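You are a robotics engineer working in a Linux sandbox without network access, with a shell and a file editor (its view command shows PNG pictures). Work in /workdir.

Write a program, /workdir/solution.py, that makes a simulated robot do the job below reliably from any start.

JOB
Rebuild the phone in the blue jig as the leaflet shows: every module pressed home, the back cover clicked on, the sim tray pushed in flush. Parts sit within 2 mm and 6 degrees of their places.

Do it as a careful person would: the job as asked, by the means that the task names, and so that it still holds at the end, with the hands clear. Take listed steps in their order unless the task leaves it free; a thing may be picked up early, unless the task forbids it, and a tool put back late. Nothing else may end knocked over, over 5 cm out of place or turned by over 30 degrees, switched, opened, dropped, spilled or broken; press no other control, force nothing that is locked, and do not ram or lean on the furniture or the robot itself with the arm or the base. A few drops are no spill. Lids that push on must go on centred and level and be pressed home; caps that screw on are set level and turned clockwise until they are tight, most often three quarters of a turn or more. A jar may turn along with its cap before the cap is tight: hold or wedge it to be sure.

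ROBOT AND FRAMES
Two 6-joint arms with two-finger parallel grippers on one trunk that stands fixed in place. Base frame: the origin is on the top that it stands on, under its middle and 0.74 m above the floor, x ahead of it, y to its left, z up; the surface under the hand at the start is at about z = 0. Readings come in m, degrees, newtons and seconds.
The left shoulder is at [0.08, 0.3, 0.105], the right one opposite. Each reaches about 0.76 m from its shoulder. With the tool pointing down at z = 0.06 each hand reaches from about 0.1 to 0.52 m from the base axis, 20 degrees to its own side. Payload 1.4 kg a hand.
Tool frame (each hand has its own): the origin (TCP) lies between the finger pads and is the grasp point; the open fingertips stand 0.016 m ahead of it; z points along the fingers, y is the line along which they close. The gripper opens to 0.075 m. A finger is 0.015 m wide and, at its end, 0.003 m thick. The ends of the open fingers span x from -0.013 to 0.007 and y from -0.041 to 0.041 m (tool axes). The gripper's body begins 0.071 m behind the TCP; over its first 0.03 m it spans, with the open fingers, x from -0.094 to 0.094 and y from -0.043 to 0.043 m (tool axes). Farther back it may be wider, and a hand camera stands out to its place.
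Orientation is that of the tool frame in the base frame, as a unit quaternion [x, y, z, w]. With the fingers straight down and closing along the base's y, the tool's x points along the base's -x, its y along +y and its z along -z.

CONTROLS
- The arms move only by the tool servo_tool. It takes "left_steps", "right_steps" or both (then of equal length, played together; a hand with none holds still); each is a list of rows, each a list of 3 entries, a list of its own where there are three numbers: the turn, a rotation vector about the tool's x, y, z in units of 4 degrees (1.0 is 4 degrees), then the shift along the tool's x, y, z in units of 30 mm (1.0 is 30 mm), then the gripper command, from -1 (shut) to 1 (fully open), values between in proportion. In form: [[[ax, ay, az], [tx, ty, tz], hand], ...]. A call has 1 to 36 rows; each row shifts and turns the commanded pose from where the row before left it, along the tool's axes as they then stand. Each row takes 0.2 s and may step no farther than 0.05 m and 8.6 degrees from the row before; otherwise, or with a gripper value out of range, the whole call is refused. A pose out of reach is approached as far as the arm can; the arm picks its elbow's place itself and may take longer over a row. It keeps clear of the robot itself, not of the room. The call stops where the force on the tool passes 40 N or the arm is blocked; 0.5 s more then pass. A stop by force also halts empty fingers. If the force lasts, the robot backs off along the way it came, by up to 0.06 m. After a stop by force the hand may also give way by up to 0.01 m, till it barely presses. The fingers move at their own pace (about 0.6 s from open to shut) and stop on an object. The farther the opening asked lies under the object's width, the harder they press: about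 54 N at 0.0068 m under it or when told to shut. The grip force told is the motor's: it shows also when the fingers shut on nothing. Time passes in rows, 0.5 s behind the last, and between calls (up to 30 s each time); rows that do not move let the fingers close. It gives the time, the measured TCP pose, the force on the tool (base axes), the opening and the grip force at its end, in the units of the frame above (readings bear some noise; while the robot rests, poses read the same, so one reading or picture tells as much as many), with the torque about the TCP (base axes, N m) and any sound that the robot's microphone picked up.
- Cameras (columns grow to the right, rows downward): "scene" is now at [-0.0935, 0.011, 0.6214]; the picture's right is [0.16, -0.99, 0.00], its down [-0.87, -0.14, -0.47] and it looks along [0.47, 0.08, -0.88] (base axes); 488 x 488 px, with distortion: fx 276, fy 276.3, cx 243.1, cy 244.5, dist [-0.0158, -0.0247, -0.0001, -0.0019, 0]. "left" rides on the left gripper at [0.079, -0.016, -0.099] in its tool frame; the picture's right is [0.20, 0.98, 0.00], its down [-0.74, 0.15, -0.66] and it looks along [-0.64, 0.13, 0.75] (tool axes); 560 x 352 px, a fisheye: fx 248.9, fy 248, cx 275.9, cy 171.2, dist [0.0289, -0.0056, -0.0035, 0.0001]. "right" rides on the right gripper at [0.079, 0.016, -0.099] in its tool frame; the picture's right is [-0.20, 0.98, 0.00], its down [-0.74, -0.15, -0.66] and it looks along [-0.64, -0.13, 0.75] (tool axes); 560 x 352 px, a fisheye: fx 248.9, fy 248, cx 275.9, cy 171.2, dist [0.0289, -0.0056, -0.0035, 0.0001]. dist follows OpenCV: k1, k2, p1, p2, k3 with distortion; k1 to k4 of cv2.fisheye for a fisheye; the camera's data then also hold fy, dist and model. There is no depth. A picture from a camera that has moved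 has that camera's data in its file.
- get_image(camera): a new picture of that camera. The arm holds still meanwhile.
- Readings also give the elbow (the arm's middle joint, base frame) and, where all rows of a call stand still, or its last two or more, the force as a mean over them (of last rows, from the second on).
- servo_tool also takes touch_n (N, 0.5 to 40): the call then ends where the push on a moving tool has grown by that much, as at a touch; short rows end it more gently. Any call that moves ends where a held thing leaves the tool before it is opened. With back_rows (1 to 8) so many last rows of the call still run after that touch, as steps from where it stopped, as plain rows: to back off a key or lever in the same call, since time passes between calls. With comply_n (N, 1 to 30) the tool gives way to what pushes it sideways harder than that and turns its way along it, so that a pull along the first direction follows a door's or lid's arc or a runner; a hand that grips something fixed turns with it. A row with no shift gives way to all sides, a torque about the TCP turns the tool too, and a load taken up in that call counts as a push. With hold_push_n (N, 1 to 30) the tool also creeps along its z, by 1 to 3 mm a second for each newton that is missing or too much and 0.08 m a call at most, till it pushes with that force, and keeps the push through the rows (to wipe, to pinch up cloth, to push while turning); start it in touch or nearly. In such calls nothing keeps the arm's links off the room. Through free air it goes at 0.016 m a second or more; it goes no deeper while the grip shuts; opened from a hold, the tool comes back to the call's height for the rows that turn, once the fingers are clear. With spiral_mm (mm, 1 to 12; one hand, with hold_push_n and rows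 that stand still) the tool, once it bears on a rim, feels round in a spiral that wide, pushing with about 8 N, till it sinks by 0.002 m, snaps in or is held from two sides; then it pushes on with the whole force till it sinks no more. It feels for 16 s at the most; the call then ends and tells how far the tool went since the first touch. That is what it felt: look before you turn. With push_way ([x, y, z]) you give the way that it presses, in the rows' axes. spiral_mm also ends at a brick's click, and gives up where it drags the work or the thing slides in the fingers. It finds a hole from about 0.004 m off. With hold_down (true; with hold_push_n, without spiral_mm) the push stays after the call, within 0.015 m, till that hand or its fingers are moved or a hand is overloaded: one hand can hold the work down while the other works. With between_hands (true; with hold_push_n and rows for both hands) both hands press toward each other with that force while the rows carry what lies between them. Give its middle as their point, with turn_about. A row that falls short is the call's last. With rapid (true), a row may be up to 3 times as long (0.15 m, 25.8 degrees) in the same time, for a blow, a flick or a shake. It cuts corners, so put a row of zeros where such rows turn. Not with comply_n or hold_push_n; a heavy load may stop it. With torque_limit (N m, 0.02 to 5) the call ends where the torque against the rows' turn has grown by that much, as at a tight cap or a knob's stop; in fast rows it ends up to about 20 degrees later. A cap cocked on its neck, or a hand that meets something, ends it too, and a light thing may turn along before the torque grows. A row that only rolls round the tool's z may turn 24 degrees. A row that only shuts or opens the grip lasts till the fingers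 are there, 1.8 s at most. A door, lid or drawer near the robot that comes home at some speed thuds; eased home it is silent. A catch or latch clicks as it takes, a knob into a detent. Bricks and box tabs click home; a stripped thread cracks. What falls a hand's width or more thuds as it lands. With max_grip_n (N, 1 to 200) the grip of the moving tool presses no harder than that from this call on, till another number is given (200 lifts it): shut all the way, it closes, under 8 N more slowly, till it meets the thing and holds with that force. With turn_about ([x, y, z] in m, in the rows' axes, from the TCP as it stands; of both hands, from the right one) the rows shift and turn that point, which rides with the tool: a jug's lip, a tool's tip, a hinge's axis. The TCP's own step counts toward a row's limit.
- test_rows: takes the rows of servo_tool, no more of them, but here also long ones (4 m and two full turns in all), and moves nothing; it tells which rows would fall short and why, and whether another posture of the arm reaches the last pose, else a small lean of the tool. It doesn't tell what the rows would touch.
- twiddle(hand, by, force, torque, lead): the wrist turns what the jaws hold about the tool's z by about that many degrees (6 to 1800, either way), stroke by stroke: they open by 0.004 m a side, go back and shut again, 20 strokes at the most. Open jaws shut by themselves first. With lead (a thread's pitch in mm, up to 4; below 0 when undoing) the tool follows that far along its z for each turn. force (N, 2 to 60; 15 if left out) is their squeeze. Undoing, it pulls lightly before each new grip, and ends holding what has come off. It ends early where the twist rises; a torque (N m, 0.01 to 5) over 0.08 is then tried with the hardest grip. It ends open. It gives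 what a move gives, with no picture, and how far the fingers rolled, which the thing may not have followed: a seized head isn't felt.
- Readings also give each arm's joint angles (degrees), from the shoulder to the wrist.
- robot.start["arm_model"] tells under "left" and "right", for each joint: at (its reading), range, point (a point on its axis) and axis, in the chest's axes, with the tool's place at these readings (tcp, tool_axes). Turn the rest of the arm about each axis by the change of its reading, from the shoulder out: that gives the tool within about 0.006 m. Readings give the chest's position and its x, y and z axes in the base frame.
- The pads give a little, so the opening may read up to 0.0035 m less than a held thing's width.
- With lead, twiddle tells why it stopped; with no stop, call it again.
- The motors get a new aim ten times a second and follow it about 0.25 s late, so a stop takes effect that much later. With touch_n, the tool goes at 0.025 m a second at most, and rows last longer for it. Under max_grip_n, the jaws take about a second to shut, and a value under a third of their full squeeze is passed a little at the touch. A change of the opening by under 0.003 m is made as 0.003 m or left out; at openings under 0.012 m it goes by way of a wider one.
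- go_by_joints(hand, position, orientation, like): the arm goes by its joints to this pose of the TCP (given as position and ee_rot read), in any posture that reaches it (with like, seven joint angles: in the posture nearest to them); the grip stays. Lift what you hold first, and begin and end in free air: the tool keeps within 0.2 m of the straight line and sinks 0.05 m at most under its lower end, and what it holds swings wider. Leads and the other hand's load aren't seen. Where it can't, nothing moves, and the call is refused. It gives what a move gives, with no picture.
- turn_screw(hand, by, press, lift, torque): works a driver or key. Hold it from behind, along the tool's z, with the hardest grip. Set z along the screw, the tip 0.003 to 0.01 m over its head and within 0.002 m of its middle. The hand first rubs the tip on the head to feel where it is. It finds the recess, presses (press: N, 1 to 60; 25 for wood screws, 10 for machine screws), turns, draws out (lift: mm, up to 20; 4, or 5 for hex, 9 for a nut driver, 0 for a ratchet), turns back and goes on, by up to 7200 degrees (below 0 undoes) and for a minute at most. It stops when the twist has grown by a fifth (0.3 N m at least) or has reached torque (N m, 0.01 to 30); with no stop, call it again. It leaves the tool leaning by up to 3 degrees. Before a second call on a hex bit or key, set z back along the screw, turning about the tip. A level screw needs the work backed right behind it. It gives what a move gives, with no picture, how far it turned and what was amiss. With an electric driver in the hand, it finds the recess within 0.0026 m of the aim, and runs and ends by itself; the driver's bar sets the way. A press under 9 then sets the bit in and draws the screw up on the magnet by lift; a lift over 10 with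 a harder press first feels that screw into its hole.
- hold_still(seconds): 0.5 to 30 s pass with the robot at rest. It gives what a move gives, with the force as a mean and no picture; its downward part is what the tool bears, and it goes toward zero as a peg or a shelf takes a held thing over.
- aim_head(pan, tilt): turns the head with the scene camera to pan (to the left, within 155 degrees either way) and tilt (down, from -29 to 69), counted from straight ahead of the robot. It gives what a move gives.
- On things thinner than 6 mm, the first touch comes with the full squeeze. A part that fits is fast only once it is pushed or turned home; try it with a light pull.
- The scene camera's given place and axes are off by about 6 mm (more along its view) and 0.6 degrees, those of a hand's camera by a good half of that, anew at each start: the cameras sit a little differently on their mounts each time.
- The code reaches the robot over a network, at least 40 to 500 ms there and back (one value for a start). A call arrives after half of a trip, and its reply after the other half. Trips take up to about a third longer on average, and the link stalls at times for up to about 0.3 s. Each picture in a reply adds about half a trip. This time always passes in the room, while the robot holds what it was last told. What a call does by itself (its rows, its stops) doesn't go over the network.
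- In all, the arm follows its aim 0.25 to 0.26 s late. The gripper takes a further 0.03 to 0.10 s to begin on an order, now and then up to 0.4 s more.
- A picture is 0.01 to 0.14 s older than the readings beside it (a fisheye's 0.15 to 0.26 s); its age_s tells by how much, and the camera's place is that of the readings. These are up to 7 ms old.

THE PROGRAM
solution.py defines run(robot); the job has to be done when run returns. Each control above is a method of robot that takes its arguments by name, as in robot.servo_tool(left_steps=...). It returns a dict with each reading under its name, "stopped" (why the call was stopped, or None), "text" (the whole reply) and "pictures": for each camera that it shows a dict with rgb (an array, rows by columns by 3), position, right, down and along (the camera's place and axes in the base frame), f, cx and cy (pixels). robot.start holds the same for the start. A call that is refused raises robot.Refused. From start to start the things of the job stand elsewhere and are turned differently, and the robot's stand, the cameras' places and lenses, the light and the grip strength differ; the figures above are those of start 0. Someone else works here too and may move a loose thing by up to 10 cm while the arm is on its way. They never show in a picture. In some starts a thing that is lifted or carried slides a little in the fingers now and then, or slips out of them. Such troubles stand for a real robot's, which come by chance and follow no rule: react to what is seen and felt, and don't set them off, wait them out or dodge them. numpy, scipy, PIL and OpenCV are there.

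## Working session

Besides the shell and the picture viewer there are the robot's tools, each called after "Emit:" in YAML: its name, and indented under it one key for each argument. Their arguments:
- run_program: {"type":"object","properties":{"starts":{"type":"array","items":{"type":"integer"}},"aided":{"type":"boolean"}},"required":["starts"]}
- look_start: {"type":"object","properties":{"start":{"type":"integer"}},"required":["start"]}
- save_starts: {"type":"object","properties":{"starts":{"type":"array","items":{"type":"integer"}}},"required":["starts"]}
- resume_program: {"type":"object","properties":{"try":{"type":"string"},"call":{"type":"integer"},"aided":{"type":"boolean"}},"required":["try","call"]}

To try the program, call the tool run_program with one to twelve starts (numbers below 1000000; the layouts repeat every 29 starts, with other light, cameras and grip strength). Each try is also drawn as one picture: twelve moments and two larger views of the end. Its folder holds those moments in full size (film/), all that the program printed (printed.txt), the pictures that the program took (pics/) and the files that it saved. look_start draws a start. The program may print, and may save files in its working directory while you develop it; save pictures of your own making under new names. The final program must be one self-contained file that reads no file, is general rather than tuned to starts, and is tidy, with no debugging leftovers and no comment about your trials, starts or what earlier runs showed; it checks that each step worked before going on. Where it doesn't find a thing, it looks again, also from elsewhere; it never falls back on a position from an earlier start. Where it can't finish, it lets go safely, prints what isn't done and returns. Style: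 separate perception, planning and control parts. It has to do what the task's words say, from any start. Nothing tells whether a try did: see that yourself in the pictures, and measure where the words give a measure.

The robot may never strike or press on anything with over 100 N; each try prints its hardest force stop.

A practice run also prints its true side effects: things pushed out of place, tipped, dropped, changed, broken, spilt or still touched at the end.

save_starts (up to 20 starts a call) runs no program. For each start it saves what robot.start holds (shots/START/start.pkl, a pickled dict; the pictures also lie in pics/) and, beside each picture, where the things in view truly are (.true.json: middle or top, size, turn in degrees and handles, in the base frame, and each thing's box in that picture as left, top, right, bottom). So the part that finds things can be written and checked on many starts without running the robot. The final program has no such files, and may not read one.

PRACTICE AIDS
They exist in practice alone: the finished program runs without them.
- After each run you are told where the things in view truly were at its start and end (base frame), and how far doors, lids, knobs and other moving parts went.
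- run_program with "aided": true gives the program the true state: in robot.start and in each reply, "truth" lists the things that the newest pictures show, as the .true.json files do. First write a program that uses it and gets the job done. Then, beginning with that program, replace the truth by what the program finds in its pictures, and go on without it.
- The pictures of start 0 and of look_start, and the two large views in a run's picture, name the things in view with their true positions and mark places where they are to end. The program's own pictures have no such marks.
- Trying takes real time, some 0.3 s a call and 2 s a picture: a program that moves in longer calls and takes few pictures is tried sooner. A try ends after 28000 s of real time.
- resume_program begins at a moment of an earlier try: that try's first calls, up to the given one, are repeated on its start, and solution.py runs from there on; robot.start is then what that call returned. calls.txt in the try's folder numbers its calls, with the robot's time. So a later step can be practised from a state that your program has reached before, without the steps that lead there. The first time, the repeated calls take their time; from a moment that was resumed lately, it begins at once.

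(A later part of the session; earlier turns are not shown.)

```bash
cd /workdir && cat src/c_vision.py src/d_search.py
```

```text
# ----------------------------------------------------------------------------
# Perception: cameras, drawing of models, and fitting them to pictures.
# ----------------------------------------------------------------------------

class Lens:
    """Projection of one camera, with a table of rays, several to a pixel."""

    FINE = 2

    def __init__(self, picture):
        self.focal = np.array([picture["f"], picture["fy"]], float)
        self.centre = np.array([picture["cx"], picture["cy"]], float)
        self.dist = np.array(picture["dist"], float)
        self.fisheye = picture["model"] == "fisheye"
        self.height, self.width = picture["rgb"].shape[:2]
        n = self.FINE
        row, column = np.mgrid[:self.height * n, :self.width * n]
        fine = np.stack([column + (row % n + 0.5) / n, row + (n - 0.5 - column % n) / n], -1) / n - 0.5
        self.fine_rays = np.ascontiguousarray(np.moveaxis(self.rays(fine), -1, 0), np.float32)
        self.pixel_rays = self.rays(np.stack(np.mgrid[:self.height, :self.width][::-1], -1))
        self.usable = self.pixel_rays[..., 2] > np.cos(np.radians(60))

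    def _bend(self, flat):
        """Distorted image coordinates of ideal ones."""
        r2 = (flat ** 2).sum(-1, keepdims=True)
        if self.fisheye:
            return flat * (1 + r2 * np.polyval(self.dist[::-1], r2))
        k1, k2, p1, p2, k3 = self.dist
        x, y = flat[..., :1], flat[..., 1:]
        skew = np.concatenate([2 * p1 * x * y + p2 * (r2 + 2 * x * x),
                               2 * p2 * x * y + p1 * (r2 + 2 * y * y)], -1)
        return flat * (1 + r2 * np.polyval([k3, k2, k1], r2)) + skew

    def project(self, points):
        """Pixels of points given in the camera's axes."""
        if self.fisheye:
            off_axis = np.maximum(np.linalg.norm(points[..., :2], axis=-1, keepdims=True), 1e-9)
            flat = points[..., :2] / off_axis * np.minimum(np.arctan2(off_axis, points[..., 2:]), 1.6)
        else:
            flat = np.clip(points[..., :2] / np.maximum(points[..., 2:], 1e-3), -1.1, 1.1)
        return self._bend(flat) * self.focal + self.centre

    def rays(self, pixels):
        """Unit directions of pixels, in the camera's axes."""
        bent = (np.asarray(pixels, float) - self.centre) / self.focal
        flat = bent.copy()
        for _ in range(6):
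            flat += bent - self._bend(flat)
        size = np.maximum(np.linalg.norm(flat, axis=-1, keepdims=True), 1e-9)
        angle = size if self.fisheye else np.arctan(size)
        return np.concatenate([flat / size * np.sin(angle), np.cos(angle)], -1)


@dataclass
class Body:
    """A model in a camera's view. `freedom` is how far it may be off (shift and
    turn in its own axes, about `pivot`); None holds it. A `mask` only hides."""
    solids: list
    pose: np.ndarray
    freedom: tuple = None
    pivot: tuple = (0, 0, 0)
    mask: bool = False
    covariance: np.ndarray = None
    match: float = 0.0
    evidence: float = 0.0
    pixels: int = 0


def window_of(lens, bodies, margin):
    """The part of the picture that holds these bodies, as a pair of slices."""
    pixels = np.vstack([lens.project(carry(body.pose, solid.cage))
                        for body in bodies for solid in body.solids])
    size = (lens.width, lens.height)
    low = np.clip(pixels.min(0) - margin, 0, size).astype(int)
    high = np.clip(pixels.max(0) + margin + 1, 0, size).astype(int)
    return slice(low[1], high[1]), slice(low[0], high[0])


class Drawing:
    """Bodies ray-cast into a window. Faces of a body that have one colour and
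    one direction form a patch; patch 0 is the background."""

    def __init__(self, lens, bodies, window):
        n = lens.FINE
        rows, columns = window
        rays = lens.fine_rays[:, rows.start * n:rows.stop * n, columns.start * n:columns.stop * n]
        self.shape = rows.stop - rows.start, columns.stop - columns.start
        self.fine = n
        self.nearness = np.zeros(rays.shape[1:], np.float32)
        self.patch = np.zeros(rays.shape[1:], np.int32)
        patches = {(-1, "table", 0, 0, 1): 0}
        corner = np.array([columns.start, rows.start])
        for index, body in enumerate(bodies):
            eye = inverse(body.pose)[:3, 3]
            cages = lens.project(carry(body.pose, np.vstack([solid.cage for solid in body.solids])))
            starts = np.cumsum([0] + [len(solid.cage) for solid in body.solids[:-1]])
            lows = np.maximum((np.minimum.reduceat(cages, starts) - corner - 1) * n, 0).astype(int)
            highs = np.maximum((np.maximum.reduceat(cages, starts) - corner + 2) * n, 0).astype(int)
            for solid, low, high in zip(body.solids, lows, highs):
                area = slice(low[1], high[1]), slice(low[0], high[0])
                gap = solid.offsets - solid.normals @ eye
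                front = gap < 0
                if self.patch[area].size == 0 or not front.any():
                    continue
                slopes = solid.normals @ body.pose[:3, :3].T / np.where(abs(gap) < 1e-6, 1e-6, gap)[:, None]
                local = rays[(slice(None),) + area]
                entries = np.tensordot(slopes[front].astype(np.float32), local, 1)
                exits = np.tensordot(slopes[~front].astype(np.float32), local, 1)
                enter, leave, present = entries.min(0), exits.max(0), self.nearness[area]
                if solid.floor is None:
                    hit = enter > np.maximum(leave, present)
                    normals, face, depth = solid.normals[front], entries[:, hit].argmin(0), enter
                else:
                    hit = (enter > present) & (leave < present)
                    normals, face, depth = -solid.normals[~front], exits[:, hit].argmax(0), leave
                keys = [(index, solid.floor if solid.floor and normal[2] > 0.99 else solid.colour,
                         *np.round(normal * 1.2).astype(int).tolist()) for normal in normals]
                present[hit] = depth[hit]
                self.patch[area][hit] = np.array([patches.setdefault(key, len(patches)) for key in keys])[face]
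        self.keys = list(patches)
        self.owner = np.array([key[0] for key in patches])
        self.colours = np.array([np.multiply(COLOURS[key[1]], 1.0 if key[4] > 0 else 0.6) for key in patches])

    def coarse(self, fine_map):
        return cv2.resize(fine_map.astype(np.float32), self.shape[::-1], interpolation=cv2.INTER_AREA)

    def paint(self, colours=None):
        return self.coarse((self.colours if colours is None else colours).astype(np.float32)[self.patch])

    def share(self, indices):
        """How much of each pixel shows one of these bodies."""
        return self.coarse(np.isin(self.owner, indices)[self.patch])

    def cover(self):
        """Sparse matrix: how much of each pixel shows each patch."""
        height, width = self.shape
        n = self.fine
        patches = self.patch.reshape(height, n, width, n).transpose(0, 2, 1, 3).ravel()
        matrix = sparse.csr_matrix((np.full(patches.size, 1 / n ** 2), patches,
                                    np.arange(0, patches.size + 1, n * n)), (height * width, len(self.owner)))
        matrix.sum_duplicates()
        return matrix

    def foremost(self, reach):
        """Nearness and body of the nearest surface within reach of each pixel."""
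        nearness = self.nearness[::self.fine, ::self.fine]
        owner = self.owner[self.patch[::self.fine, ::self.fine]]
        code = np.floor(nearness * 1e7) * 16 + owner + 1
        code = cv2.dilate(code, np.ones((2 * reach + 1,) * 2, np.uint8))
        return code // 16 / 1e7, (code % 16).astype(int) - 1


def soften(image, sigma):
    return cv2.GaussianBlur(image, (0, 0), sigma, borderType=cv2.BORDER_REPLICATE)


def grow(mask, reach):
    return cv2.dilate(mask.astype(np.uint8), np.ones((2 * reach + 1,) * 2, np.uint8)) > 0


def image_flow(lens, body, points):
    """Pixels that points of a body move per mm of its shift and degree of its turn."""
    pivot = body.pose @ pose(body.pivot)
    axes, lever = pivot[:3, :3].T, points - pivot[:3, 3]
    motions = [np.broadcast_to(axis, points.shape) for axis in axes]
    motions += [np.radians(np.cross(axis, lever)) for axis in axes]
    here = lens.project(points)
    return np.stack([(lens.project(points + 0.01 * motion) - here) / 0.01 for motion in motions], -1)


def visible_area(lens, drawing, bodies, window, reach):
    hidden = drawing.share([i for i, body in enumerate(bodies) if body.mask]) > 0
    return lens.usable[window] & ~grow(hidden, reach)


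def texture(image, scale, reach=3.0):
    """Local contrasts of brightness and hue, at a reduced size."""
    logarithm = np.log(image + 20)
    grey = logarithm.mean(-1, keepdims=True)
    mixed = (0.6 * grey + 1.6 * (logarithm - grey)).astype(np.float32)
    if scale > 1:
        height, width = mixed.shape[0] // scale, mixed.shape[1] // scale
        mixed = cv2.resize(mixed[:height * scale, :width * scale], (width, height), interpolation=cv2.INTER_AREA)
    return soften(mixed, 0.6) - soften(mixed, reach)


def align_body(lens, image, bodies, body, reach, scale):
    """Rough alignment from up to `reach` pixels off: small tiles of the drawing are
    matched all around their places, and the pose that suits most of them is taken."""
    half, radius = 5, int(np.ceil(reach / scale))
    window = window_of(lens, [body], (half + 2) * scale)
    window = tuple(slice(part.start // scale * scale, part.stop // scale * scale) for part in window)
    if min(part.stop - part.start for part in window) < (2 * half + 2) * scale:
        return 0.0
    drawing = Drawing(lens, [other for other in bodies if not other.mask], window)
    index = [other is body for other in bodies if not other.mask].index(True)
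    drawn = texture(drawing.paint(), scale)
    border = radius + half
    seen = cv2.copyMakeBorder(texture(image, scale), *[border] * 4, cv2.BORDER_CONSTANT)
    nearness, owner = (layer[scale // 2::scale, scale // 2::scale] for layer in drawing.foremost(2 * scale))
    clear = visible_area(lens, Drawing(lens, bodies, window), bodies, window, 3 * scale)
    strength = np.linalg.norm(np.stack(np.gradient(drawn, axis=(0, 1)), -1), axis=(2, 3))
    strength *= (owner == index) & clear[scale // 2::scale, scale // 2::scale]
    spots = np.argwhere(strength[half:-half, half:-half] > 0.04) + half
    if len(spots) < 12:
        return 0.0
    spots = spots[np.random.default_rng(0).permutation(len(spots))[:160]]
    origin = np.array([window[0].start, window[1].start]) // scale
    scores = []
    for row, column in spots:
        tile = drawn[row - half:row + half + 1, column - half:column + half + 1]
        top, left = origin + (row, column)
        area = seen[top:top + 2 * border + 1, left:left + 2 * border + 1]
        power = cv2.boxFilter((area ** 2).sum(-1), -1, tile.shape[:2], normalize=False)[half:-half, half:-half]
        own = (tile ** 2).sum()
        scores.append(cv2.matchTemplate(area, tile, cv2.TM_CCORR) / np.sqrt(own * (power + 0.15 * own)))
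    scores = np.array(scores).reshape(len(spots), -1)
    liking = np.exp(9 * (scores - 0.5)) + 0.3
    shifts = np.stack(np.mgrid[-radius:radius + 1, -radius:radius + 1][::-1], -1).reshape(-1, 2).astype(float)
    pixels = (spots + origin)[:, ::-1] * scale + (scale - 1) / 2
    flow = image_flow(lens, body, lens.rays(pixels) / nearness[tuple(spots.T)][:, None]) / scale
    stiffness = np.diag(1 / np.square(body.freedom))
    gain = np.linalg.solve(np.einsum("pia,pib->ab", flow, flow) / len(spots) + 0.02 * stiffness, flow.mean(0).T)
    votes = soften(np.log(liking).mean(0).reshape(2 * radius + 1, -1), 1.2).ravel()
    step = gain @ shifts[np.argmax(votes - 0.01 * np.einsum("si,ai,ab,bj,sj->s", shifts, gain, stiffness, gain, shifts))]
    for width in (4, 3, 3, 2, 2, 2, 1.4, 1.4, 1.4, 1, 1, 1, 1):
        apart = shifts - (flow @ step)[:, None]
        belief = liking * np.exp(-(apart ** 2).sum(-1) / (2 * width ** 2))
        belief /= belief.sum(1, keepdims=True) + 1e-9
        mean = np.einsum("ps,psi->pi", belief, apart)
        scatter = (apart * belief[..., None]).transpose(0, 2, 1) @ apart - mean[:, :, None] * mean[:, None]
        values, vectors = np.linalg.eigh(np.eye(2) - scatter / width ** 2)
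        firmness = vectors * values.clip(0.25, 1)[:, None] @ vectors.transpose(0, 2, 1)
        trust = 0.2 / width ** 2
        information = trust * np.einsum("pia,pij,pjb->ab", flow, firmness, flow) + stiffness
        step = step + np.linalg.solve(information, trust * np.einsum("pia,pi->a", flow, mean) - stiffness @ step)
    body.pose = body.pose @ pose(body.pivot) @ pose(step[:3], step[3:]) @ inverse(pose(body.pivot))
    return float((belief * scores).sum(1).mean())


class Comparison:
    """A drawing set against the picture. The patches' colours, a slowly changing
    light and the sharpness are fitted first, so that only the geometry is left to differ."""

    BLUR = 0.7
    LIGHT_REACH = 5.0
    COLOUR_TRUST = 0.6

    def __init__(self, lens, image, bodies, window):
        self.drawing = drawing = Drawing(lens, bodies, window)
        self.seen = image[window]
        prior = soften(drawing.paint(), self.BLUR)
        seams = (cv2.morphologyEx(drawing.patch.astype(np.float32), cv2.MORPH_GRADIENT, np.ones((3, 3), np.uint8)) > 0)
        self.valid = visible_area(lens, drawing, bodies, window, 3) & grow(drawing.coarse(seams) > 0, 2)
        model = self._fit_colours(prior)
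        self.slope = np.stack(np.gradient(model, axis=(1, 0)), -1)
        crispness = model - soften(model, 0.9)
        amount = ((self.seen - model) * crispness)[self.valid].sum() / ((crispness[self.valid] ** 2).sum() + 1)
        self.model = model + np.clip(amount, -1.0, 1.0) * crispness
        self.error = self.seen - self.model
        contrast = cv2.dilate(np.linalg.norm(self.slope, axis=(2, 3)), np.ones((3, 3), np.uint8))
        self.weight = self.valid / (50 + (0.2 * contrast) ** 2 + soften((self.error ** 2).sum(-1), 0.8))

    def _fit_colours(self, prior):
        drawing, used = self.drawing, self.valid.ravel()
        gain = (self.seen[self.valid].sum(0) + 1) / (prior[self.valid].sum(0) + 1)
        expected = drawing.colours * gain
        taps = cv2.getGaussianKernel(5, self.BLUR).ravel()
        height, width = drawing.shape
        down, across = (sparse.diags(taps, np.arange(-2, 3), (size, size)) for size in drawing.shape)
        cover = (sparse.kron(down, sparse.eye(width), "csr")[used] @
                 (sparse.kron(sparse.eye(height), across, "csr") @ drawing.cover()))
        cover = sparse.diags(1 / np.asarray(cover.sum(1)).ravel()) @ cover
        normal = (cover.T @ cover).toarray() + self.COLOUR_TRUST * np.eye(len(expected))
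        weight = self.valid[..., None].astype(np.float32)
        brightness = soften(self.seen * weight, self.LIGHT_REACH) + 0.5
        self.light = np.ones_like(prior)
        for _ in range(3):
            target = (self.seen / self.light)[self.valid]
            self.colours = np.linalg.solve(normal, cover.T @ target + self.COLOUR_TRUST * expected).clip(1)
            model = soften(drawing.paint(self.colours), self.BLUR)
            self.light = brightness / (soften(model * weight, self.LIGHT_REACH) + 0.5)
        return model * self.light


def fit_bodies(lens, image, bodies, rounds=4, focus=None):
    """Fine alignment: move the free bodies until their drawing agrees with the picture."""
    free = [(i, body, body.pose.copy()) for i, body in enumerate(bodies) if body.freedom is not None]
    for _ in range(rounds):
        window = window_of(lens, focus or [body for _, body, _ in free], 5)
        if min(part.stop - part.start for part in window) < 8:
            return
        state = Comparison(lens, image, bodies, window)
        nearness, owner = state.drawing.foremost(3)
        seen_slope = np.stack(np.gradient(state.seen, axis=(1, 0)), -1)
        largest = 0.0
        for index, body, start in free:
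            mine = (owner == index) & state.valid
            flow = image_flow(lens, body, lens.pixel_rays[window][mine] / nearness[mine, None])
            change = -(state.slope[mine] @ flow)
            weighted = change * state.weight[mine, None, None] / 4
            information = np.einsum("pca,pcb->ab", weighted, change)
            pull = np.einsum("pca,pc->a", weighted, state.error[mine])
            stiffness = 1 / np.square(body.freedom)
            pivot = body.pose @ pose(body.pivot)
            offset = twist_of(inverse(start @ pose(body.pivot)) @ pivot)
            covariance = np.linalg.inv(information + np.diag(stiffness))
            step = covariance @ (1.3 * pull - stiffness * offset)
            body.pose = pivot @ pose(step[:3], step[3:]) @ inverse(pose(body.pivot))
            body.covariance = covariance
            body.pixels = int(mine.sum())
            body.match = float((seen_slope[mine] * state.slope[mine]).sum() /
                               (np.linalg.norm(seen_slope[mine]) * np.linalg.norm(state.slope[mine]) + 1e-9))
            largest = max(largest, np.sqrt(np.square(flow @ step).sum() / max(body.pixels, 1)))
        if largest < 0.04:
            return


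def weigh_evidence(lens, image, bodies, body):
    """How much better the picture agrees with the models' own colours with this body than without."""
    window = window_of(lens, [body], 8)
    if min(part.stop - part.start for part in window) < 8:
        return 0.0
    drawings = [Drawing(lens, group, window) for group in (bodies, [other for other in bodies if other is not body])]
    area = grow(drawings[0].share([[other is body for other in bodies].index(True)]) > 0.5, 2)
    area &= visible_area(lens, drawings[0], bodies, window, 1)
    if area.sum() < 40:
        return 0.0
    seen, *drawn = (texture(picture, 1, 4.0)[area].ravel()
                    for picture in [image[window]] + [soften(drawing.paint(), 0.7) for drawing in drawings])
    present, absent = (seen @ one / (np.linalg.norm(seen) * np.linalg.norm(one) + 1e-9) for one in drawn)
    return float(present - max(absent, 0))


def camera_pose(picture):
    """Where a picture says that its camera was."""
    result = np.eye(4)
    result[:3, :3] = Rotation.from_matrix(np.c_[picture["right"], picture["down"], picture["along"]]).as_matrix()
    result[:3, 3] = np.multiply(picture["position"], 1000)
    return result


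def top_view(lens, image, camera, area, height, cell):
    """The picture laid onto a level plane: rows run along y, columns along x."""
    x, y = np.meshgrid(np.arange(area[0], area[1], cell), np.arange(area[2], area[3], cell))
    points = carry(inverse(camera), np.stack([x, y, np.full(x.shape, height)], -1))
    pixels = lens.project(points).astype(np.float32)
    inside = cv2.remap(lens.usable.astype(np.uint8), pixels, None, cv2.INTER_NEAREST) * (points[..., 2] > 0)
    return cv2.remap(image, pixels, None, cv2.INTER_LINEAR, borderMode=cv2.BORDER_REPLICATE), inside > 0, pixels


def top_drawing(solids, cell):
    """A model seen from straight above, in the layout of `top_view`, and where it has features."""
    radius = max(np.linalg.norm(solid.points[:, :2], axis=1).max() for solid in solids)
    half, distance = int(radius / cell) + 6, 5000.0
    lens = Lens({"f": distance / cell, "fy": distance / cell, "cx": half, "cy": half, "dist": np.zeros(5),
                 "model": "plain", "rgb": np.empty((2 * half + 1, 2 * half + 1))})
    drawing = Drawing(lens, [Body(solids, pose((0, 0, distance), (180, 0, 0)))], (slice(0, 2 * half + 1),) * 2)
    return drawing.paint()[::-1], grow(drawing.share([0])[::-1] > 0, 3)


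def propose_places(lens, image, camera, solids, area, height, cell, count):
    """Likeliest places (x, y, yaw) of a model lying level in an area, best first."""
    drawn, outline = top_drawing(solids, cell)
    half = len(drawn) // 2
    wider = np.add(area, np.multiply([-1, 1, -1, 1], half * cell))
    seen, inside, _ = top_view(lens, image, camera, wider, height, cell)
    seen, drawn = texture(seen, 1, 6.0) * inside[..., None], texture(drawn, 1, 6.0) * outline[..., None]
    energy, own = (seen ** 2).sum(-1), (drawn ** 2).sum()
    yaws = np.linspace(-180, 180, 4 * max(6, half // 2), endpoint=False)
    scores = []
    for yaw in yaws:
        turn = cv2.getRotationMatrix2D((half, half), -yaw, 1)
        tile, shape = (cv2.warpAffine(layer, turn, outline.shape) for layer in (drawn, outline.astype(np.float32)))
        power = cv2.matchTemplate(energy, shape, cv2.TM_CCORR).clip(0)
        scores.append(cv2.matchTemplate(seen, tile, cv2.TM_CCORR) / np.sqrt(own * (power + 0.2 * own)))
    scores, places, near = np.array(scores), [], max(2, half // 4)
    for _ in range(count):
        turn, row, column = np.unravel_index(scores.argmax(), scores.shape)
        places.append((area[0] + column * cell, area[2] + row * cell, yaws[turn], scores.max()))
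        scores[abs(wrap(yaws - yaws[turn])) < 50, max(row - near, 0):row + near, max(column - near, 0):column + near] = -1
    return places
```

```bash
cd /workdir && cat src/e_estimate.py src/f_scene.py
```

```text
# ----------------------------------------------------------------------------
# Perception: where the arms and the fixtures truly are.
# ----------------------------------------------------------------------------

class Chain:
    """The joints of one arm, as the robot describes them. Works on stacks of angles."""

    ELBOW_UP = (0, 20, 95, 65, 90, 0)

    def __init__(self, model, chest):
        self.used = np.linalg.norm(model["axis"], axis=1) > 0.5
        self.at, self.limits = (np.array(model[key], float)[self.used] for key in ("at", "range"))
        self.points = (np.array(model["point"])[self.used] + chest) * 1000
        self.axes = np.array(model["axis"])[self.used]
        self.axes /= np.linalg.norm(self.axes, axis=1, keepdims=True)
        self.screws = np.zeros((6, 4, 4))
        self.screws[:, :3, :3] = np.cross(np.eye(3), self.axes[:, None])
        self.screws[:, :3, 3] = np.cross(self.points, self.axes)
        self.tool = np.eye(4)
        self.tool[:3, :3] = Rotation.from_matrix(np.transpose(model["tool_axes"])).as_matrix()
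        self.tool[:3, 3] = np.add(model["tcp"], chest) * 1000
        self.roll_centre = pose(carry(inverse(self.tool), self.points[5]) * (1, 1, 0))

    def links(self, angles):
        frames = [np.broadcast_to(np.eye(4), np.shape(angles)[:-1] + (4, 4))]
        for screw, turn in zip(self.screws, np.moveaxis(np.radians(angles - self.at), -1, 0)[..., None, None]):
            frames.append(frames[-1] @ (np.eye(4) + np.sin(turn) * screw + (1 - np.cos(turn)) * (screw @ screw)))
        return frames

    def forward(self, angles):
        return self.links(angles)[-1] @ self.tool

    def solve(self, goals, seed=None):
        """Angles that put the tool at the goals, limits aside; nan where there are none."""
        shape, goals = np.shape(goals)[:-2], np.reshape(goals, (-1, 4, 4))
        angles = np.zeros((len(goals), 6)) + (self.ELBOW_UP if seed is None else seed)
        if seed is None:
            reach = goals[:, :3, 3] - self.points[0]
            angles[:, 0] = self.axes[0, 2] * np.degrees(np.arctan2(reach[:, 1], reach[:, 0]))
            left = turn_of(np.linalg.inv(self.forward(angles)) @ goals)
            angles[:, 5] = left @ self.tool[:3, :3].T @ self.axes[5]
        for _ in range(20):
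            frames = self.links(angles)
            tool = frames[-1] @ self.tool
            error = np.c_[goals[:, :3, 3] - tool[:, :3, 3], turn_of(goals @ np.linalg.inv(tool))]
            if abs(error).max() < 1e-4:
                break
            columns = []
            for frame, point, axis in zip(frames, self.points, self.axes):
                axis, lever = frame[:, :3, :3] @ axis, tool[:, :3, 3] - (frame @ [*point, 1])[:, :3]
                columns.append(np.c_[np.radians(np.cross(axis, lever)), axis])
            slope = np.stack(columns, 1)
            step = np.linalg.solve(slope @ slope.transpose(0, 2, 1) + 1e-4 * np.eye(6), slope @ error[..., None])[..., 0]
            angles += step / np.maximum(abs(step).max(1, keepdims=True) / 25, 1)
        angles[abs(error).max(1) > 0.05] = np.nan
        return wrap(angles).reshape(shape + (6,))

    def room(self, angles):
        """Degrees to the nearest joint limit."""
        return np.nan_to_num(np.minimum(angles - self.limits[:, 0], self.limits[:, 1] - angles).min(-1), nan=-180)


class Estimate:
    """Kalman filter over the arms' errors and the fixtures' places. An arm has joint
    offsets, a shifted foot, a shifted tip, and play that changes with each move."""

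    ARM_DOUBT = np.r_[[1.5] * 3, [2.5] * 3, 3, 3, 3, 0.8, 0.8, 0.3, 1.5, 1.5, 1.5, 0.4, 0.4, 0.4]
    PLAY = np.array([0.5, 0.5, 0.3, 0.18, 0.18, 0.18])
    MOST_SURPRISE = 8.0

    def __init__(self, chains):
        self.chains = chains
        things = [*FIXTURES, *(part.name for part in LEAFLET_ORDER)]
        sizes = {**dict.fromkeys(chains, 24), **dict.fromkeys(things, 4)}
        ends = np.cumsum(list(sizes.values()))
        self.slots = {name: np.arange(end - size, end) for (name, size), end in zip(sizes.items(), ends)}
        self.state = np.zeros(ends[-1])
        self.covariance = np.diag(np.r_[np.tile(np.r_[self.ARM_DOUBT, self.PLAY], len(chains)), np.ones(4 * len(things))] ** 2)

    def put(self, fixture, place, doubt=10.0):
        """Start anew with a fixture at a place that is known to some mm."""
        slot = self.slots[fixture]
        self.state[slot] = place[0, 3], place[1, 3], 0, yaw_of(place)
        self.covariance[slot] = self.covariance[:, slot] = 0
        self.covariance[slot, slot] = np.square([doubt, doubt, 0.3, 2.5])

    def place(self, fixture, state=None):
        return flat_pose(*(self.state if state is None else state)[self.slots[fixture]])

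    def _errors(self, side, state=None):
        offsets, foot, tip, play = (self.state if state is None else state)[self.slots[side]].reshape(4, 6)
        base = pose(self.chains[side].points[0])
        return offsets, base @ pose(foot[:3], foot[3:]) @ inverse(base), TIP_IN_TOOL @ pose(*(tip + play).reshape(2, 3))

    def tip(self, side, angles, state=None):
        """True pose of the fingertips at these joint readings."""
        offsets, foot, tip = self._errors(side, state)
        return foot @ self.chains[side].forward(angles + offsets) @ tip

    def angles(self, side, tips):
        """Joint readings at which the fingertips truly are at these poses."""
        offsets, foot, tip = self._errors(side)
        return self.chains[side].solve(inverse(foot) @ np.asarray(tips) @ inverse(tip)) - offsets

    def stir(self, side, distance):
        """A move of this length renews the play, the more the longer it is."""
        play, kept = self.slots[side][-6:], np.exp(-(distance / 40) ** 2)
        self.state[play] *= kept
        self.covariance[play] *= kept
        self.covariance[:, play] *= kept
        self.covariance[play, play] += max(1 - kept ** 2, 0.5) * self.PLAY ** 2

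    def _linearise(self, side, angles, fixture, seen):
        def misfit(state):
            return twist_of(inverse(self.tip(side, angles, state)) @ self.place(fixture, state) @ seen)
        error, slope = misfit(self.state), np.zeros((6, len(self.state)))
        for index in np.r_[self.slots[side], self.slots[fixture]]:
            slope[:, index] = (misfit(self.state + 0.01 * (np.arange(len(self.state)) == index)) - error) / 0.01
        return error, slope

    def doubt(self, side, angles, fixture):
        """Standard deviations of the tip's shift and turn relative to a fixture."""
        _, slope = self._linearise(side, angles, fixture, inverse(self.place(fixture)) @ self.tip(side, angles))
        return np.sqrt(np.diag(slope @ self.covariance @ slope.T))

    def observe(self, side, angles, fixture, seen, noise):
        """Take in the tip's pose in a fixture's frame, with its covariance in the tip's axes.
        A pose far from the expected one means that the fixture has moved."""
        error, slope = self._linearise(side, angles, fixture, seen)
        surprise = np.sqrt(error @ np.linalg.solve(slope @ self.covariance @ slope.T + noise, error))
        self.surprise = surprise  # dev
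        if surprise > self.MOST_SURPRISE:
            self.put(fixture, self.place(fixture))
        before = self.state.copy()
        for _ in range(2):
            error, slope = self._linearise(side, angles, fixture, seen)
            error += slope @ (before - self.state)
            gain = self.covariance @ slope.T @ np.linalg.inv(slope @ self.covariance @ slope.T + noise)
            self.state = before - gain @ error
        self.covariance -= gain @ slope @ self.covariance
        self.covariance = (self.covariance + self.covariance.T) / 2


# ----------------------------------------------------------------------------
# Perception: what lies where.
# ----------------------------------------------------------------------------

WORK_AREA = (40, 640, -450, 500)
CELL = 4
SEARCH_RADIUS = 130.0
STEEPNESS = 2.15

# How far a part may be off in a look: shift and turn in its own axes.
LYING = (1.5, 1.5, 0.02, 0.05, 0.05, 4)
LANDED = (1.5, 1.5, 0.5, 3, 3, 5)
ASTRAY = (3, 3, 1, 2, 2, 8)
TUMBLED = (3, 3, 1, 10, 10, 10)
SLIDING = (3, 0.3, 0.1, 0.3, 1, 1)
HELD = (2.5, 0.1, 0.5, 0.2, 3, 0.3)  # in the tip's axes


@dataclass
class Whereabouts:
    """A part's pose on its `holder`: a fixture, a hand, or, where it lies loose, itself.
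    It is `astray` where it has come to lie by chance."""
    holder: str
    pose: np.ndarray
    astray: bool = False


@dataclass
class Sighting:
    """What a look showed: whether it found the fixture, and the part's pose on its holder if it found that."""
    fixture: bool
    part: np.ndarray = None


def square(centre, radius):
    return np.repeat(centre[:2], 2) + (-radius, radius, -radius, radius)


def cell_values(chart, places):
    """What a chart of the work area's cells holds at some places."""
    cells = ((places[..., :2] - WORK_AREA[::2]) / CELL).round().astype(int).clip(0, np.subtract(chart.shape[::-1], 1))
    return chart[cells[..., 1], cells[..., 0]]


def least_turned(part, place, like):
    """Of the poses in which a part looks the same, the one most like another."""
    turn = yaw_of(inverse(place) @ like)
    return place @ flat_pose(0, 0, 0, turn - wrap(turn, part.symmetry))


def alike(part, place, other, shift, turn):
    """Whether two poses of a part differ by less than a shift and a turn."""
    apart = twist_of(inverse(other) @ least_turned(part, place, other))
    return np.linalg.norm(apart[:3]) < shift and np.linalg.norm(apart[3:]) < turn


def come_to_rest(part, place, eye, relief):
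    """One camera cannot tell near from far: slide a pose along the line of sight
    until the part bears on what is under it. Where it can lie level there, it does."""
    ray = (place[:3, 3] - eye) / (eye[2] - place[2, 3])
    sinks = np.arange(-20, 20, 0.2)
    for frame in (flat_pose(*place[:3, 3], yaw_of(place)), place):
        points = carry(frame, part.sole) + sinks[:, None, None] * ray
        gaps = points[..., 2] - relief(points.reshape(-1, 3)).reshape(len(sinks), -1)
        free = gaps.min(1) > 0
        touches = np.flatnonzero(free[:-1] & ~free[1:])
        if len(touches) == 0:
            return place
        touch = touches[abs(sinks[touches]).argmin()]
        bearing = part.sole[gaps[touch] < 0.5, :2]
        if frame is place or len(bearing) and (bearing.min(0) < -2).all() and (bearing.max(0) > 2).all():
            return pose(sinks[touch] * ray) @ frame


class Scene:
    GOOD_MATCH = 0.53

    def __init__(self, robot, estimate):
        self.robot, self.estimate = robot, estimate
        self.lens = Lens(robot.start["pictures"]["scene"])
        self.parts = {part: Whereabouts(part.rest, flat_pose(*part.post[:2], POST_TOP)) if part.rest else
                      Whereabouts(part.name, np.eye(4)) for part in LEAFLET_ORDER}
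        self.head_turn = 0
        self.from_afar = {}
        self.room = np.zeros((1, 1))

    def solids_of(self, fixture, without=None):
        return FIXTURES.get(fixture, []) + [solid for part, where in self.parts.items()
                                            if where.holder == fixture and part is not without
                                            for solid in moved(part.solids, where.pose)]

    def place_of(self, part):
        return self.estimate.place(self.parts[part].holder) @ self.parts[part].pose

    def standing(self, part):
        """Names of the fixtures and of the parts that lie by themselves, one part aside."""
        return [*FIXTURES, *(other.name for other, where in self.parts.items() if where.holder == other.name != part.name)]

    def surroundings(self, part):
        """Solids and place of everything that is known to be on the table, a part aside."""
        return [(self.solids_of(name, part), self.estimate.place(name)) for name in self.standing(part)]

    def relief(self, part):
        """A function that tells how high a part's surroundings are under some points."""
        groups = self.surroundings(part)
        return lambda points: np.max([surface(solids, carry(inverse(place), points)[:, :2]) for solids, place in groups], 0)

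    def note(self, part, place, holders=FIXTURES):
        """Record that a part lies astray at a place, on one of these fixtures or by itself."""
        for holder in holders:
            if (abs((inverse(self.estimate.place(holder)) @ place)[:2, 3]) < FIXTURES[holder][0].cage[-1, :2] + 10).all():
                break
        else:
            holder = part.name
            self.estimate.put(holder, place, 3.0)
            self.from_afar.pop(holder, None)
        self.parts[part] = Whereabouts(holder, inverse(self.estimate.place(holder)) @ place, True)

    def follow(self, part, seen, eye):
        """Take in a measured pose of a part on its holder. A part on its post is held to be
        exactly in place unless it is clearly not."""
        where = self.parts[part]
        if where.astray and where.holder in FIXTURES:
            holder = self.estimate.place(where.holder)
            seen = inverse(holder) @ come_to_rest(part, holder @ seen, eye, self.relief(part))
        if where.astray or not alike(part, seen, where.pose, 1.2, 7):
            where.pose = least_turned(part, seen, where.pose)

    def follow_slide(self, part, seen, eye):
        """Take in a held part's measured pose if it has clearly slid. Only the shift across the line of sight shows."""
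        where = self.parts[part]
        ray = (where.pose[:3, 3] - eye) * (1, 0, 1)
        log("drift", (seen - where.pose)[:3, 3], turn_of(seen @ inverse(where.pose)))
        seen = pose(ray * (ray @ (where.pose - seen)[:3, 3]) / (ray @ ray)) @ seen
        if not alike(part, seen, where.pose, 1.6, 8):
            log("ADOPT", (seen - where.pose)[:3, 3])
            where.pose = seen

    def overview(self, turn=0):
        """A picture from the scene camera, with the head turned so far from where it began."""
        if turn != self.head_turn:
            pan, tilt = self.robot.start["head pan, tilt"]
            self.robot.aim_head(pan=pan + turn, tilt=tilt)
            self.head_turn = turn
        return self.robot.get_image(camera="scene")["pictures"]["scene"]

    def bare_table(self, picture):
        """Which cells of the work area show nothing but the table in a picture of the scene camera."""
        seen, inside, _ = top_view(self.lens, picture["rgb"].astype(np.float32), camera_pose(picture), WORK_AREA, 0, CELL)
        hue = np.log(soften(seen, 0.8) + 20)
        hue -= hue.mean(-1, keepdims=True)
        return inside & (np.linalg.norm(hue - np.median(hue[inside], 0), axis=-1) < 0.13)

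    def find_from_afar(self, picture, solids, before=None):
        """Where a large thing stands in a picture of the scene camera, if it shows: near where it
        stood `before`, or anywhere. Unlike its likeness on the leaflet, it has bare table around it."""
        area = WORK_AREA if before is None else square(before[:3, 3], SEARCH_RADIUS)
        image, camera, bare = picture["rgb"].astype(np.float32), camera_pose(picture), self.bare_table(picture)
        height = np.median([solid.points[:, 2].mean() for solid in solids])
        around = np.pad(rounded(*np.ptp(solids[0].points, axis=0)[:2] + 36, 30, 8), ((0, 0), (0, 1)))
        found = []
        for x, y, yaw, score in propose_places(self.lens, image, camera, solids, area, min(height, 16), 3, 3):
            if score > 0.3 and cell_values(bare, carry(flat_pose(x, y, 0, yaw), around)).mean() > 0.25:
                body = Body(solids, inverse(camera) @ flat_pose(x, y, 0, yaw), (8, 8, 0.5, 0.1, 0.1, 5))
                align_body(self.lens, image, [body], body, 5, 1)
                fit_bodies(self.lens, image, [body], 5)
                log("afar", round(score, 2), round(body.match, 2), (camera @ body.pose)[:2, 3].round())
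                unturned = before is not None and abs(wrap(yaw - yaw_of(before))) < 60
                if body.match > (0.45 if unturned else 0.7):
                    found.append((score + body.match + 0.1 * unturned, camera @ body.pose))
        return max(found, key=lambda entry: entry[0])[1] if found else None

    def survey(self, picture, names):
        """Look for large things in a picture of the scene camera, and start anew with those
        that have moved since the last time. Returns the ones that do not show."""
        missing = []
        for name in names:
            before = self.from_afar.get(name)
            place = self.find_from_afar(picture, self.solids_of(name), before)
            if place is None:
                missing.append(name)
                continue
            if before is None or (abs(twist_of(inverse(before) @ place)) > (4, 4, 9, 9, 9, 2)).any():
                self.estimate.put(name, place)
            self.from_afar[name] = place
        return missing

    def covered(self, holders, margin):
        """Which cells of the work area lie within a margin of these fixtures or loose parts."""
        cells = np.stack(np.meshgrid(np.arange(*WORK_AREA[:2], CELL), np.arange(*WORK_AREA[2:], CELL)), -1)
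        places = [(self.estimate.place(name), self.solids_of(name)[0].cage[-1, :2]) for name in holders]
        return np.any([(abs((cells - place[:2, 3]) @ place[:2, :2]) < half + margin).all(-1) for place, half in places], 0)

    def chart(self, picture):
        """Note how far each cell is from the unknown things on the table; inside them it counts below zero."""
        known = self.bare_table(picture) | self.covered(self.from_afar, 15)
        outside, inside = (cv2.distanceTransform(mask.astype(np.uint8), cv2.DIST_L2, 5) for mask in (known, ~known))
        self.room = (outside - inside) * CELL

    def skyline(self, places):
        """How high the unknown things beyond the arms' feet may be, if they are as steep as the leaflet."""
        return STEEPNESS * (12 - cell_values(self.room, places)) * (places[..., 0] > 300)

    def clearance(self, part, places):
        """How far table places are from everything but a part."""
        free = (self.room > 0) & ~self.covered(self.standing(part), 0)
        return cell_values(cv2.distanceTransform(np.pad(np.uint8(free), 1), cv2.DIST_L2, 5)[1:-1, 1:-1] * CELL, places)

    def calibrate(self, hand, image):
        """Find the open fingers in a picture of their own camera."""
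        fingers = Body(finger_solids(hand.opening), hand.mount, (5, 5, 5, 0.3, 0.3, 0.3), (0, 0, -10))
        palm = Body(PALM, hand.mount, mask=True)
        for reach, scale in ((24, 2), (6, 1)):
            align_body(hand.lens, image, [fingers, palm], fingers, reach, scale)
            palm.pose = fingers.pose
        fit_bodies(hand.lens, image, [fingers, palm], 8)
        if fingers.match > 0.75:
            hand.mount = fingers.pose
        return fingers.match > 0.75

    def _orient(self, hand, image, fixture, part, expected=True):
        """Fit a fixture to a hand's picture, and learn from that where the hand is. A part on it
        or in the hand is drawn where it is `expected`. Returns the fixture, the fingers and that part."""
        place, where = self.estimate.place(fixture), self.parts.get(part)
        apart = part is not None and fixture != part.name
        doubt = self.estimate.doubt(hand.side, hand.angles, fixture)
        shift, turn = max(2.0, 2 * doubt[:3].max()), max(1.0, 2 * doubt[3:].max())
        anchor = Body(self.solids_of(fixture, part if apart else None), inverse(hand.camera) @ place,
                      (shift,) * 3 + (turn,) * 3, (inverse(place) @ hand.tip)[:3, 3])
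        bodies = [anchor, Body(finger_solids(hand.opening, 0.3) + PALM, hand.mount, mask=True)]
        if apart and expected and where.holder == hand.side:
            bodies.append(Body(part.solids, hand.mount @ where.pose))
        for reach, scale in ((60, 3), (16, 2), (6, 1))[0 if shift > 9 else 1 if shift > 3 else 2:]:
            align_body(hand.lens, image, bodies, anchor, reach, scale)
        if apart and expected and where.holder == fixture:
            bodies.append(Body(part.solids, anchor.pose @ where.pose))
        fit_bodies(hand.lens, image, bodies, 5)
        if anchor.match > self.GOOD_MATCH:
            seen = inverse(anchor.pose) @ hand.mount
            axes = np.kron(np.eye(2), seen[:3, :3])
            noise = 9 * axes.T @ anchor.covariance @ axes + 0.04 ** 2 * np.eye(6)
            self.estimate.observe(hand.side, hand.angles, fixture, seen, noise)
        anchor.freedom = None
        self.last = image, bodies  # dev
        return bodies

    def _measure(self, hand, image, bodies, subject):
        """Fit one body among others to a hand's picture. Returns whether it is there."""
        if max(subject.freedom[:2]) > 2:
            align_body(hand.lens, image, bodies, subject, 7, 1)
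        fit_bodies(hand.lens, image, bodies, 6)
        subject.evidence = weigh_evidence(hand.lens, image, bodies, subject)
        return subject.match > 0.45 and subject.evidence > 0.1

    def look(self, hand, fixture, part=None, freedom=None):
        """Take a picture with a hand's camera, learn from it where the hand is relative to
        a fixture, and measure a part that is on that fixture or in the hand."""
        image = hand.picture()
        bodies = self._orient(hand, image, fixture, part)
        sighting = Sighting(bodies[0].match > self.GOOD_MATCH)
        if len(bodies) > 2:
            where, subject = self.parts[part], bodies[2]
            holder = hand.mount if where.holder == hand.side else bodies[0].pose
            subject.pose, subject.freedom = holder @ where.pose, freedom
            if self._measure(hand, image, bodies, subject):
                sighting.part = inverse(holder) @ subject.pose
        elif sighting.fixture and part is not None:
            sighting.part = self.parts[part].pose
        return sighting

    def sticks_out(self, hand, part):
        """Whether a picture from above shows the tray sticking out of its slot, by a millimetre or more."""
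        image = hand.picture()
        bodies = self._orient(hand, image, "jig", part, False)
        places = [flat_pose(*part.seat) @ pose((-out, 0, 0)) for out in np.arange(1.5, 24)]
        trays = [Body(part.solids, bodies[0].pose @ place) for place in places]
        evidence = [weigh_evidence(hand.lens, image, bodies + [tray], tray) for tray in trays]
        log("protrusion", np.round(evidence, 2))
        out = max(evidence) > 0.28
        self.parts[part] = Whereabouts("jig", places[np.argmax(evidence)] if out else flat_pose(*part.seat))
        return out

    def search(self, hand, part, centre):
        """Where a part lies face up near a place in a picture of a hand's camera, if it shows."""
        image = hand.picture()
        nearest = min(FIXTURES, key=lambda name: np.linalg.norm(self.estimate.place(name)[:2, 3] - centre[:2]))
        fingers = self._orient(hand, image, nearest, part, False)[1]
        camera, relief = hand.camera, self.relief(part)
        known = [Body(solids, inverse(camera) @ place) for solids, place in self.surroundings(part)] + [fingers]
        drawn = Drawing(hand.lens, known, (slice(0, hand.lens.height), slice(0, hand.lens.width))).paint()
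        strange = (image + 20) * ((np.float32(COLOURS["table"]) + 20) / (soften(drawn, 0.8) + 20)) ** 0.7 - 20
        area = square(centre, SEARCH_RADIUS)
        cell = np.clip(part.size.max() / 30, 0.8, 2.5)
        found = []
        for ground in (3, DECK):
            for x, y, yaw, _ in propose_places(hand.lens, strange, camera, part.solids, area, ground + part.top, cell, 5):
                place = come_to_rest(part, flat_pose(x, y, ground, yaw), camera[:3, 3], relief)
                if abs(place[2, 3] - ground) < 16 and place[2, 3] <= DECK + 8:
                    subject = Body(part.solids, inverse(camera) @ place, TUMBLED)
                    if self._measure(hand, image, known + [subject], subject):
                        found.append(subject)
        log("search", [(round(body.match, 2), round(body.evidence, 2), (camera @ body.pose)[:3, 3].round(), round(yaw_of(camera @ body.pose)), round(tilt_of(camera @ body.pose))) for body in found])
        found = [body for body in found if body.match > 0.6 and body.evidence > 0.25 and body.match + body.evidence > 1.0]
        if not found:
            return None
        best = max(found, key=lambda body: body.match + body.evidence)
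        return come_to_rest(part, camera @ best.pose, camera[:3, 3], relief)
```

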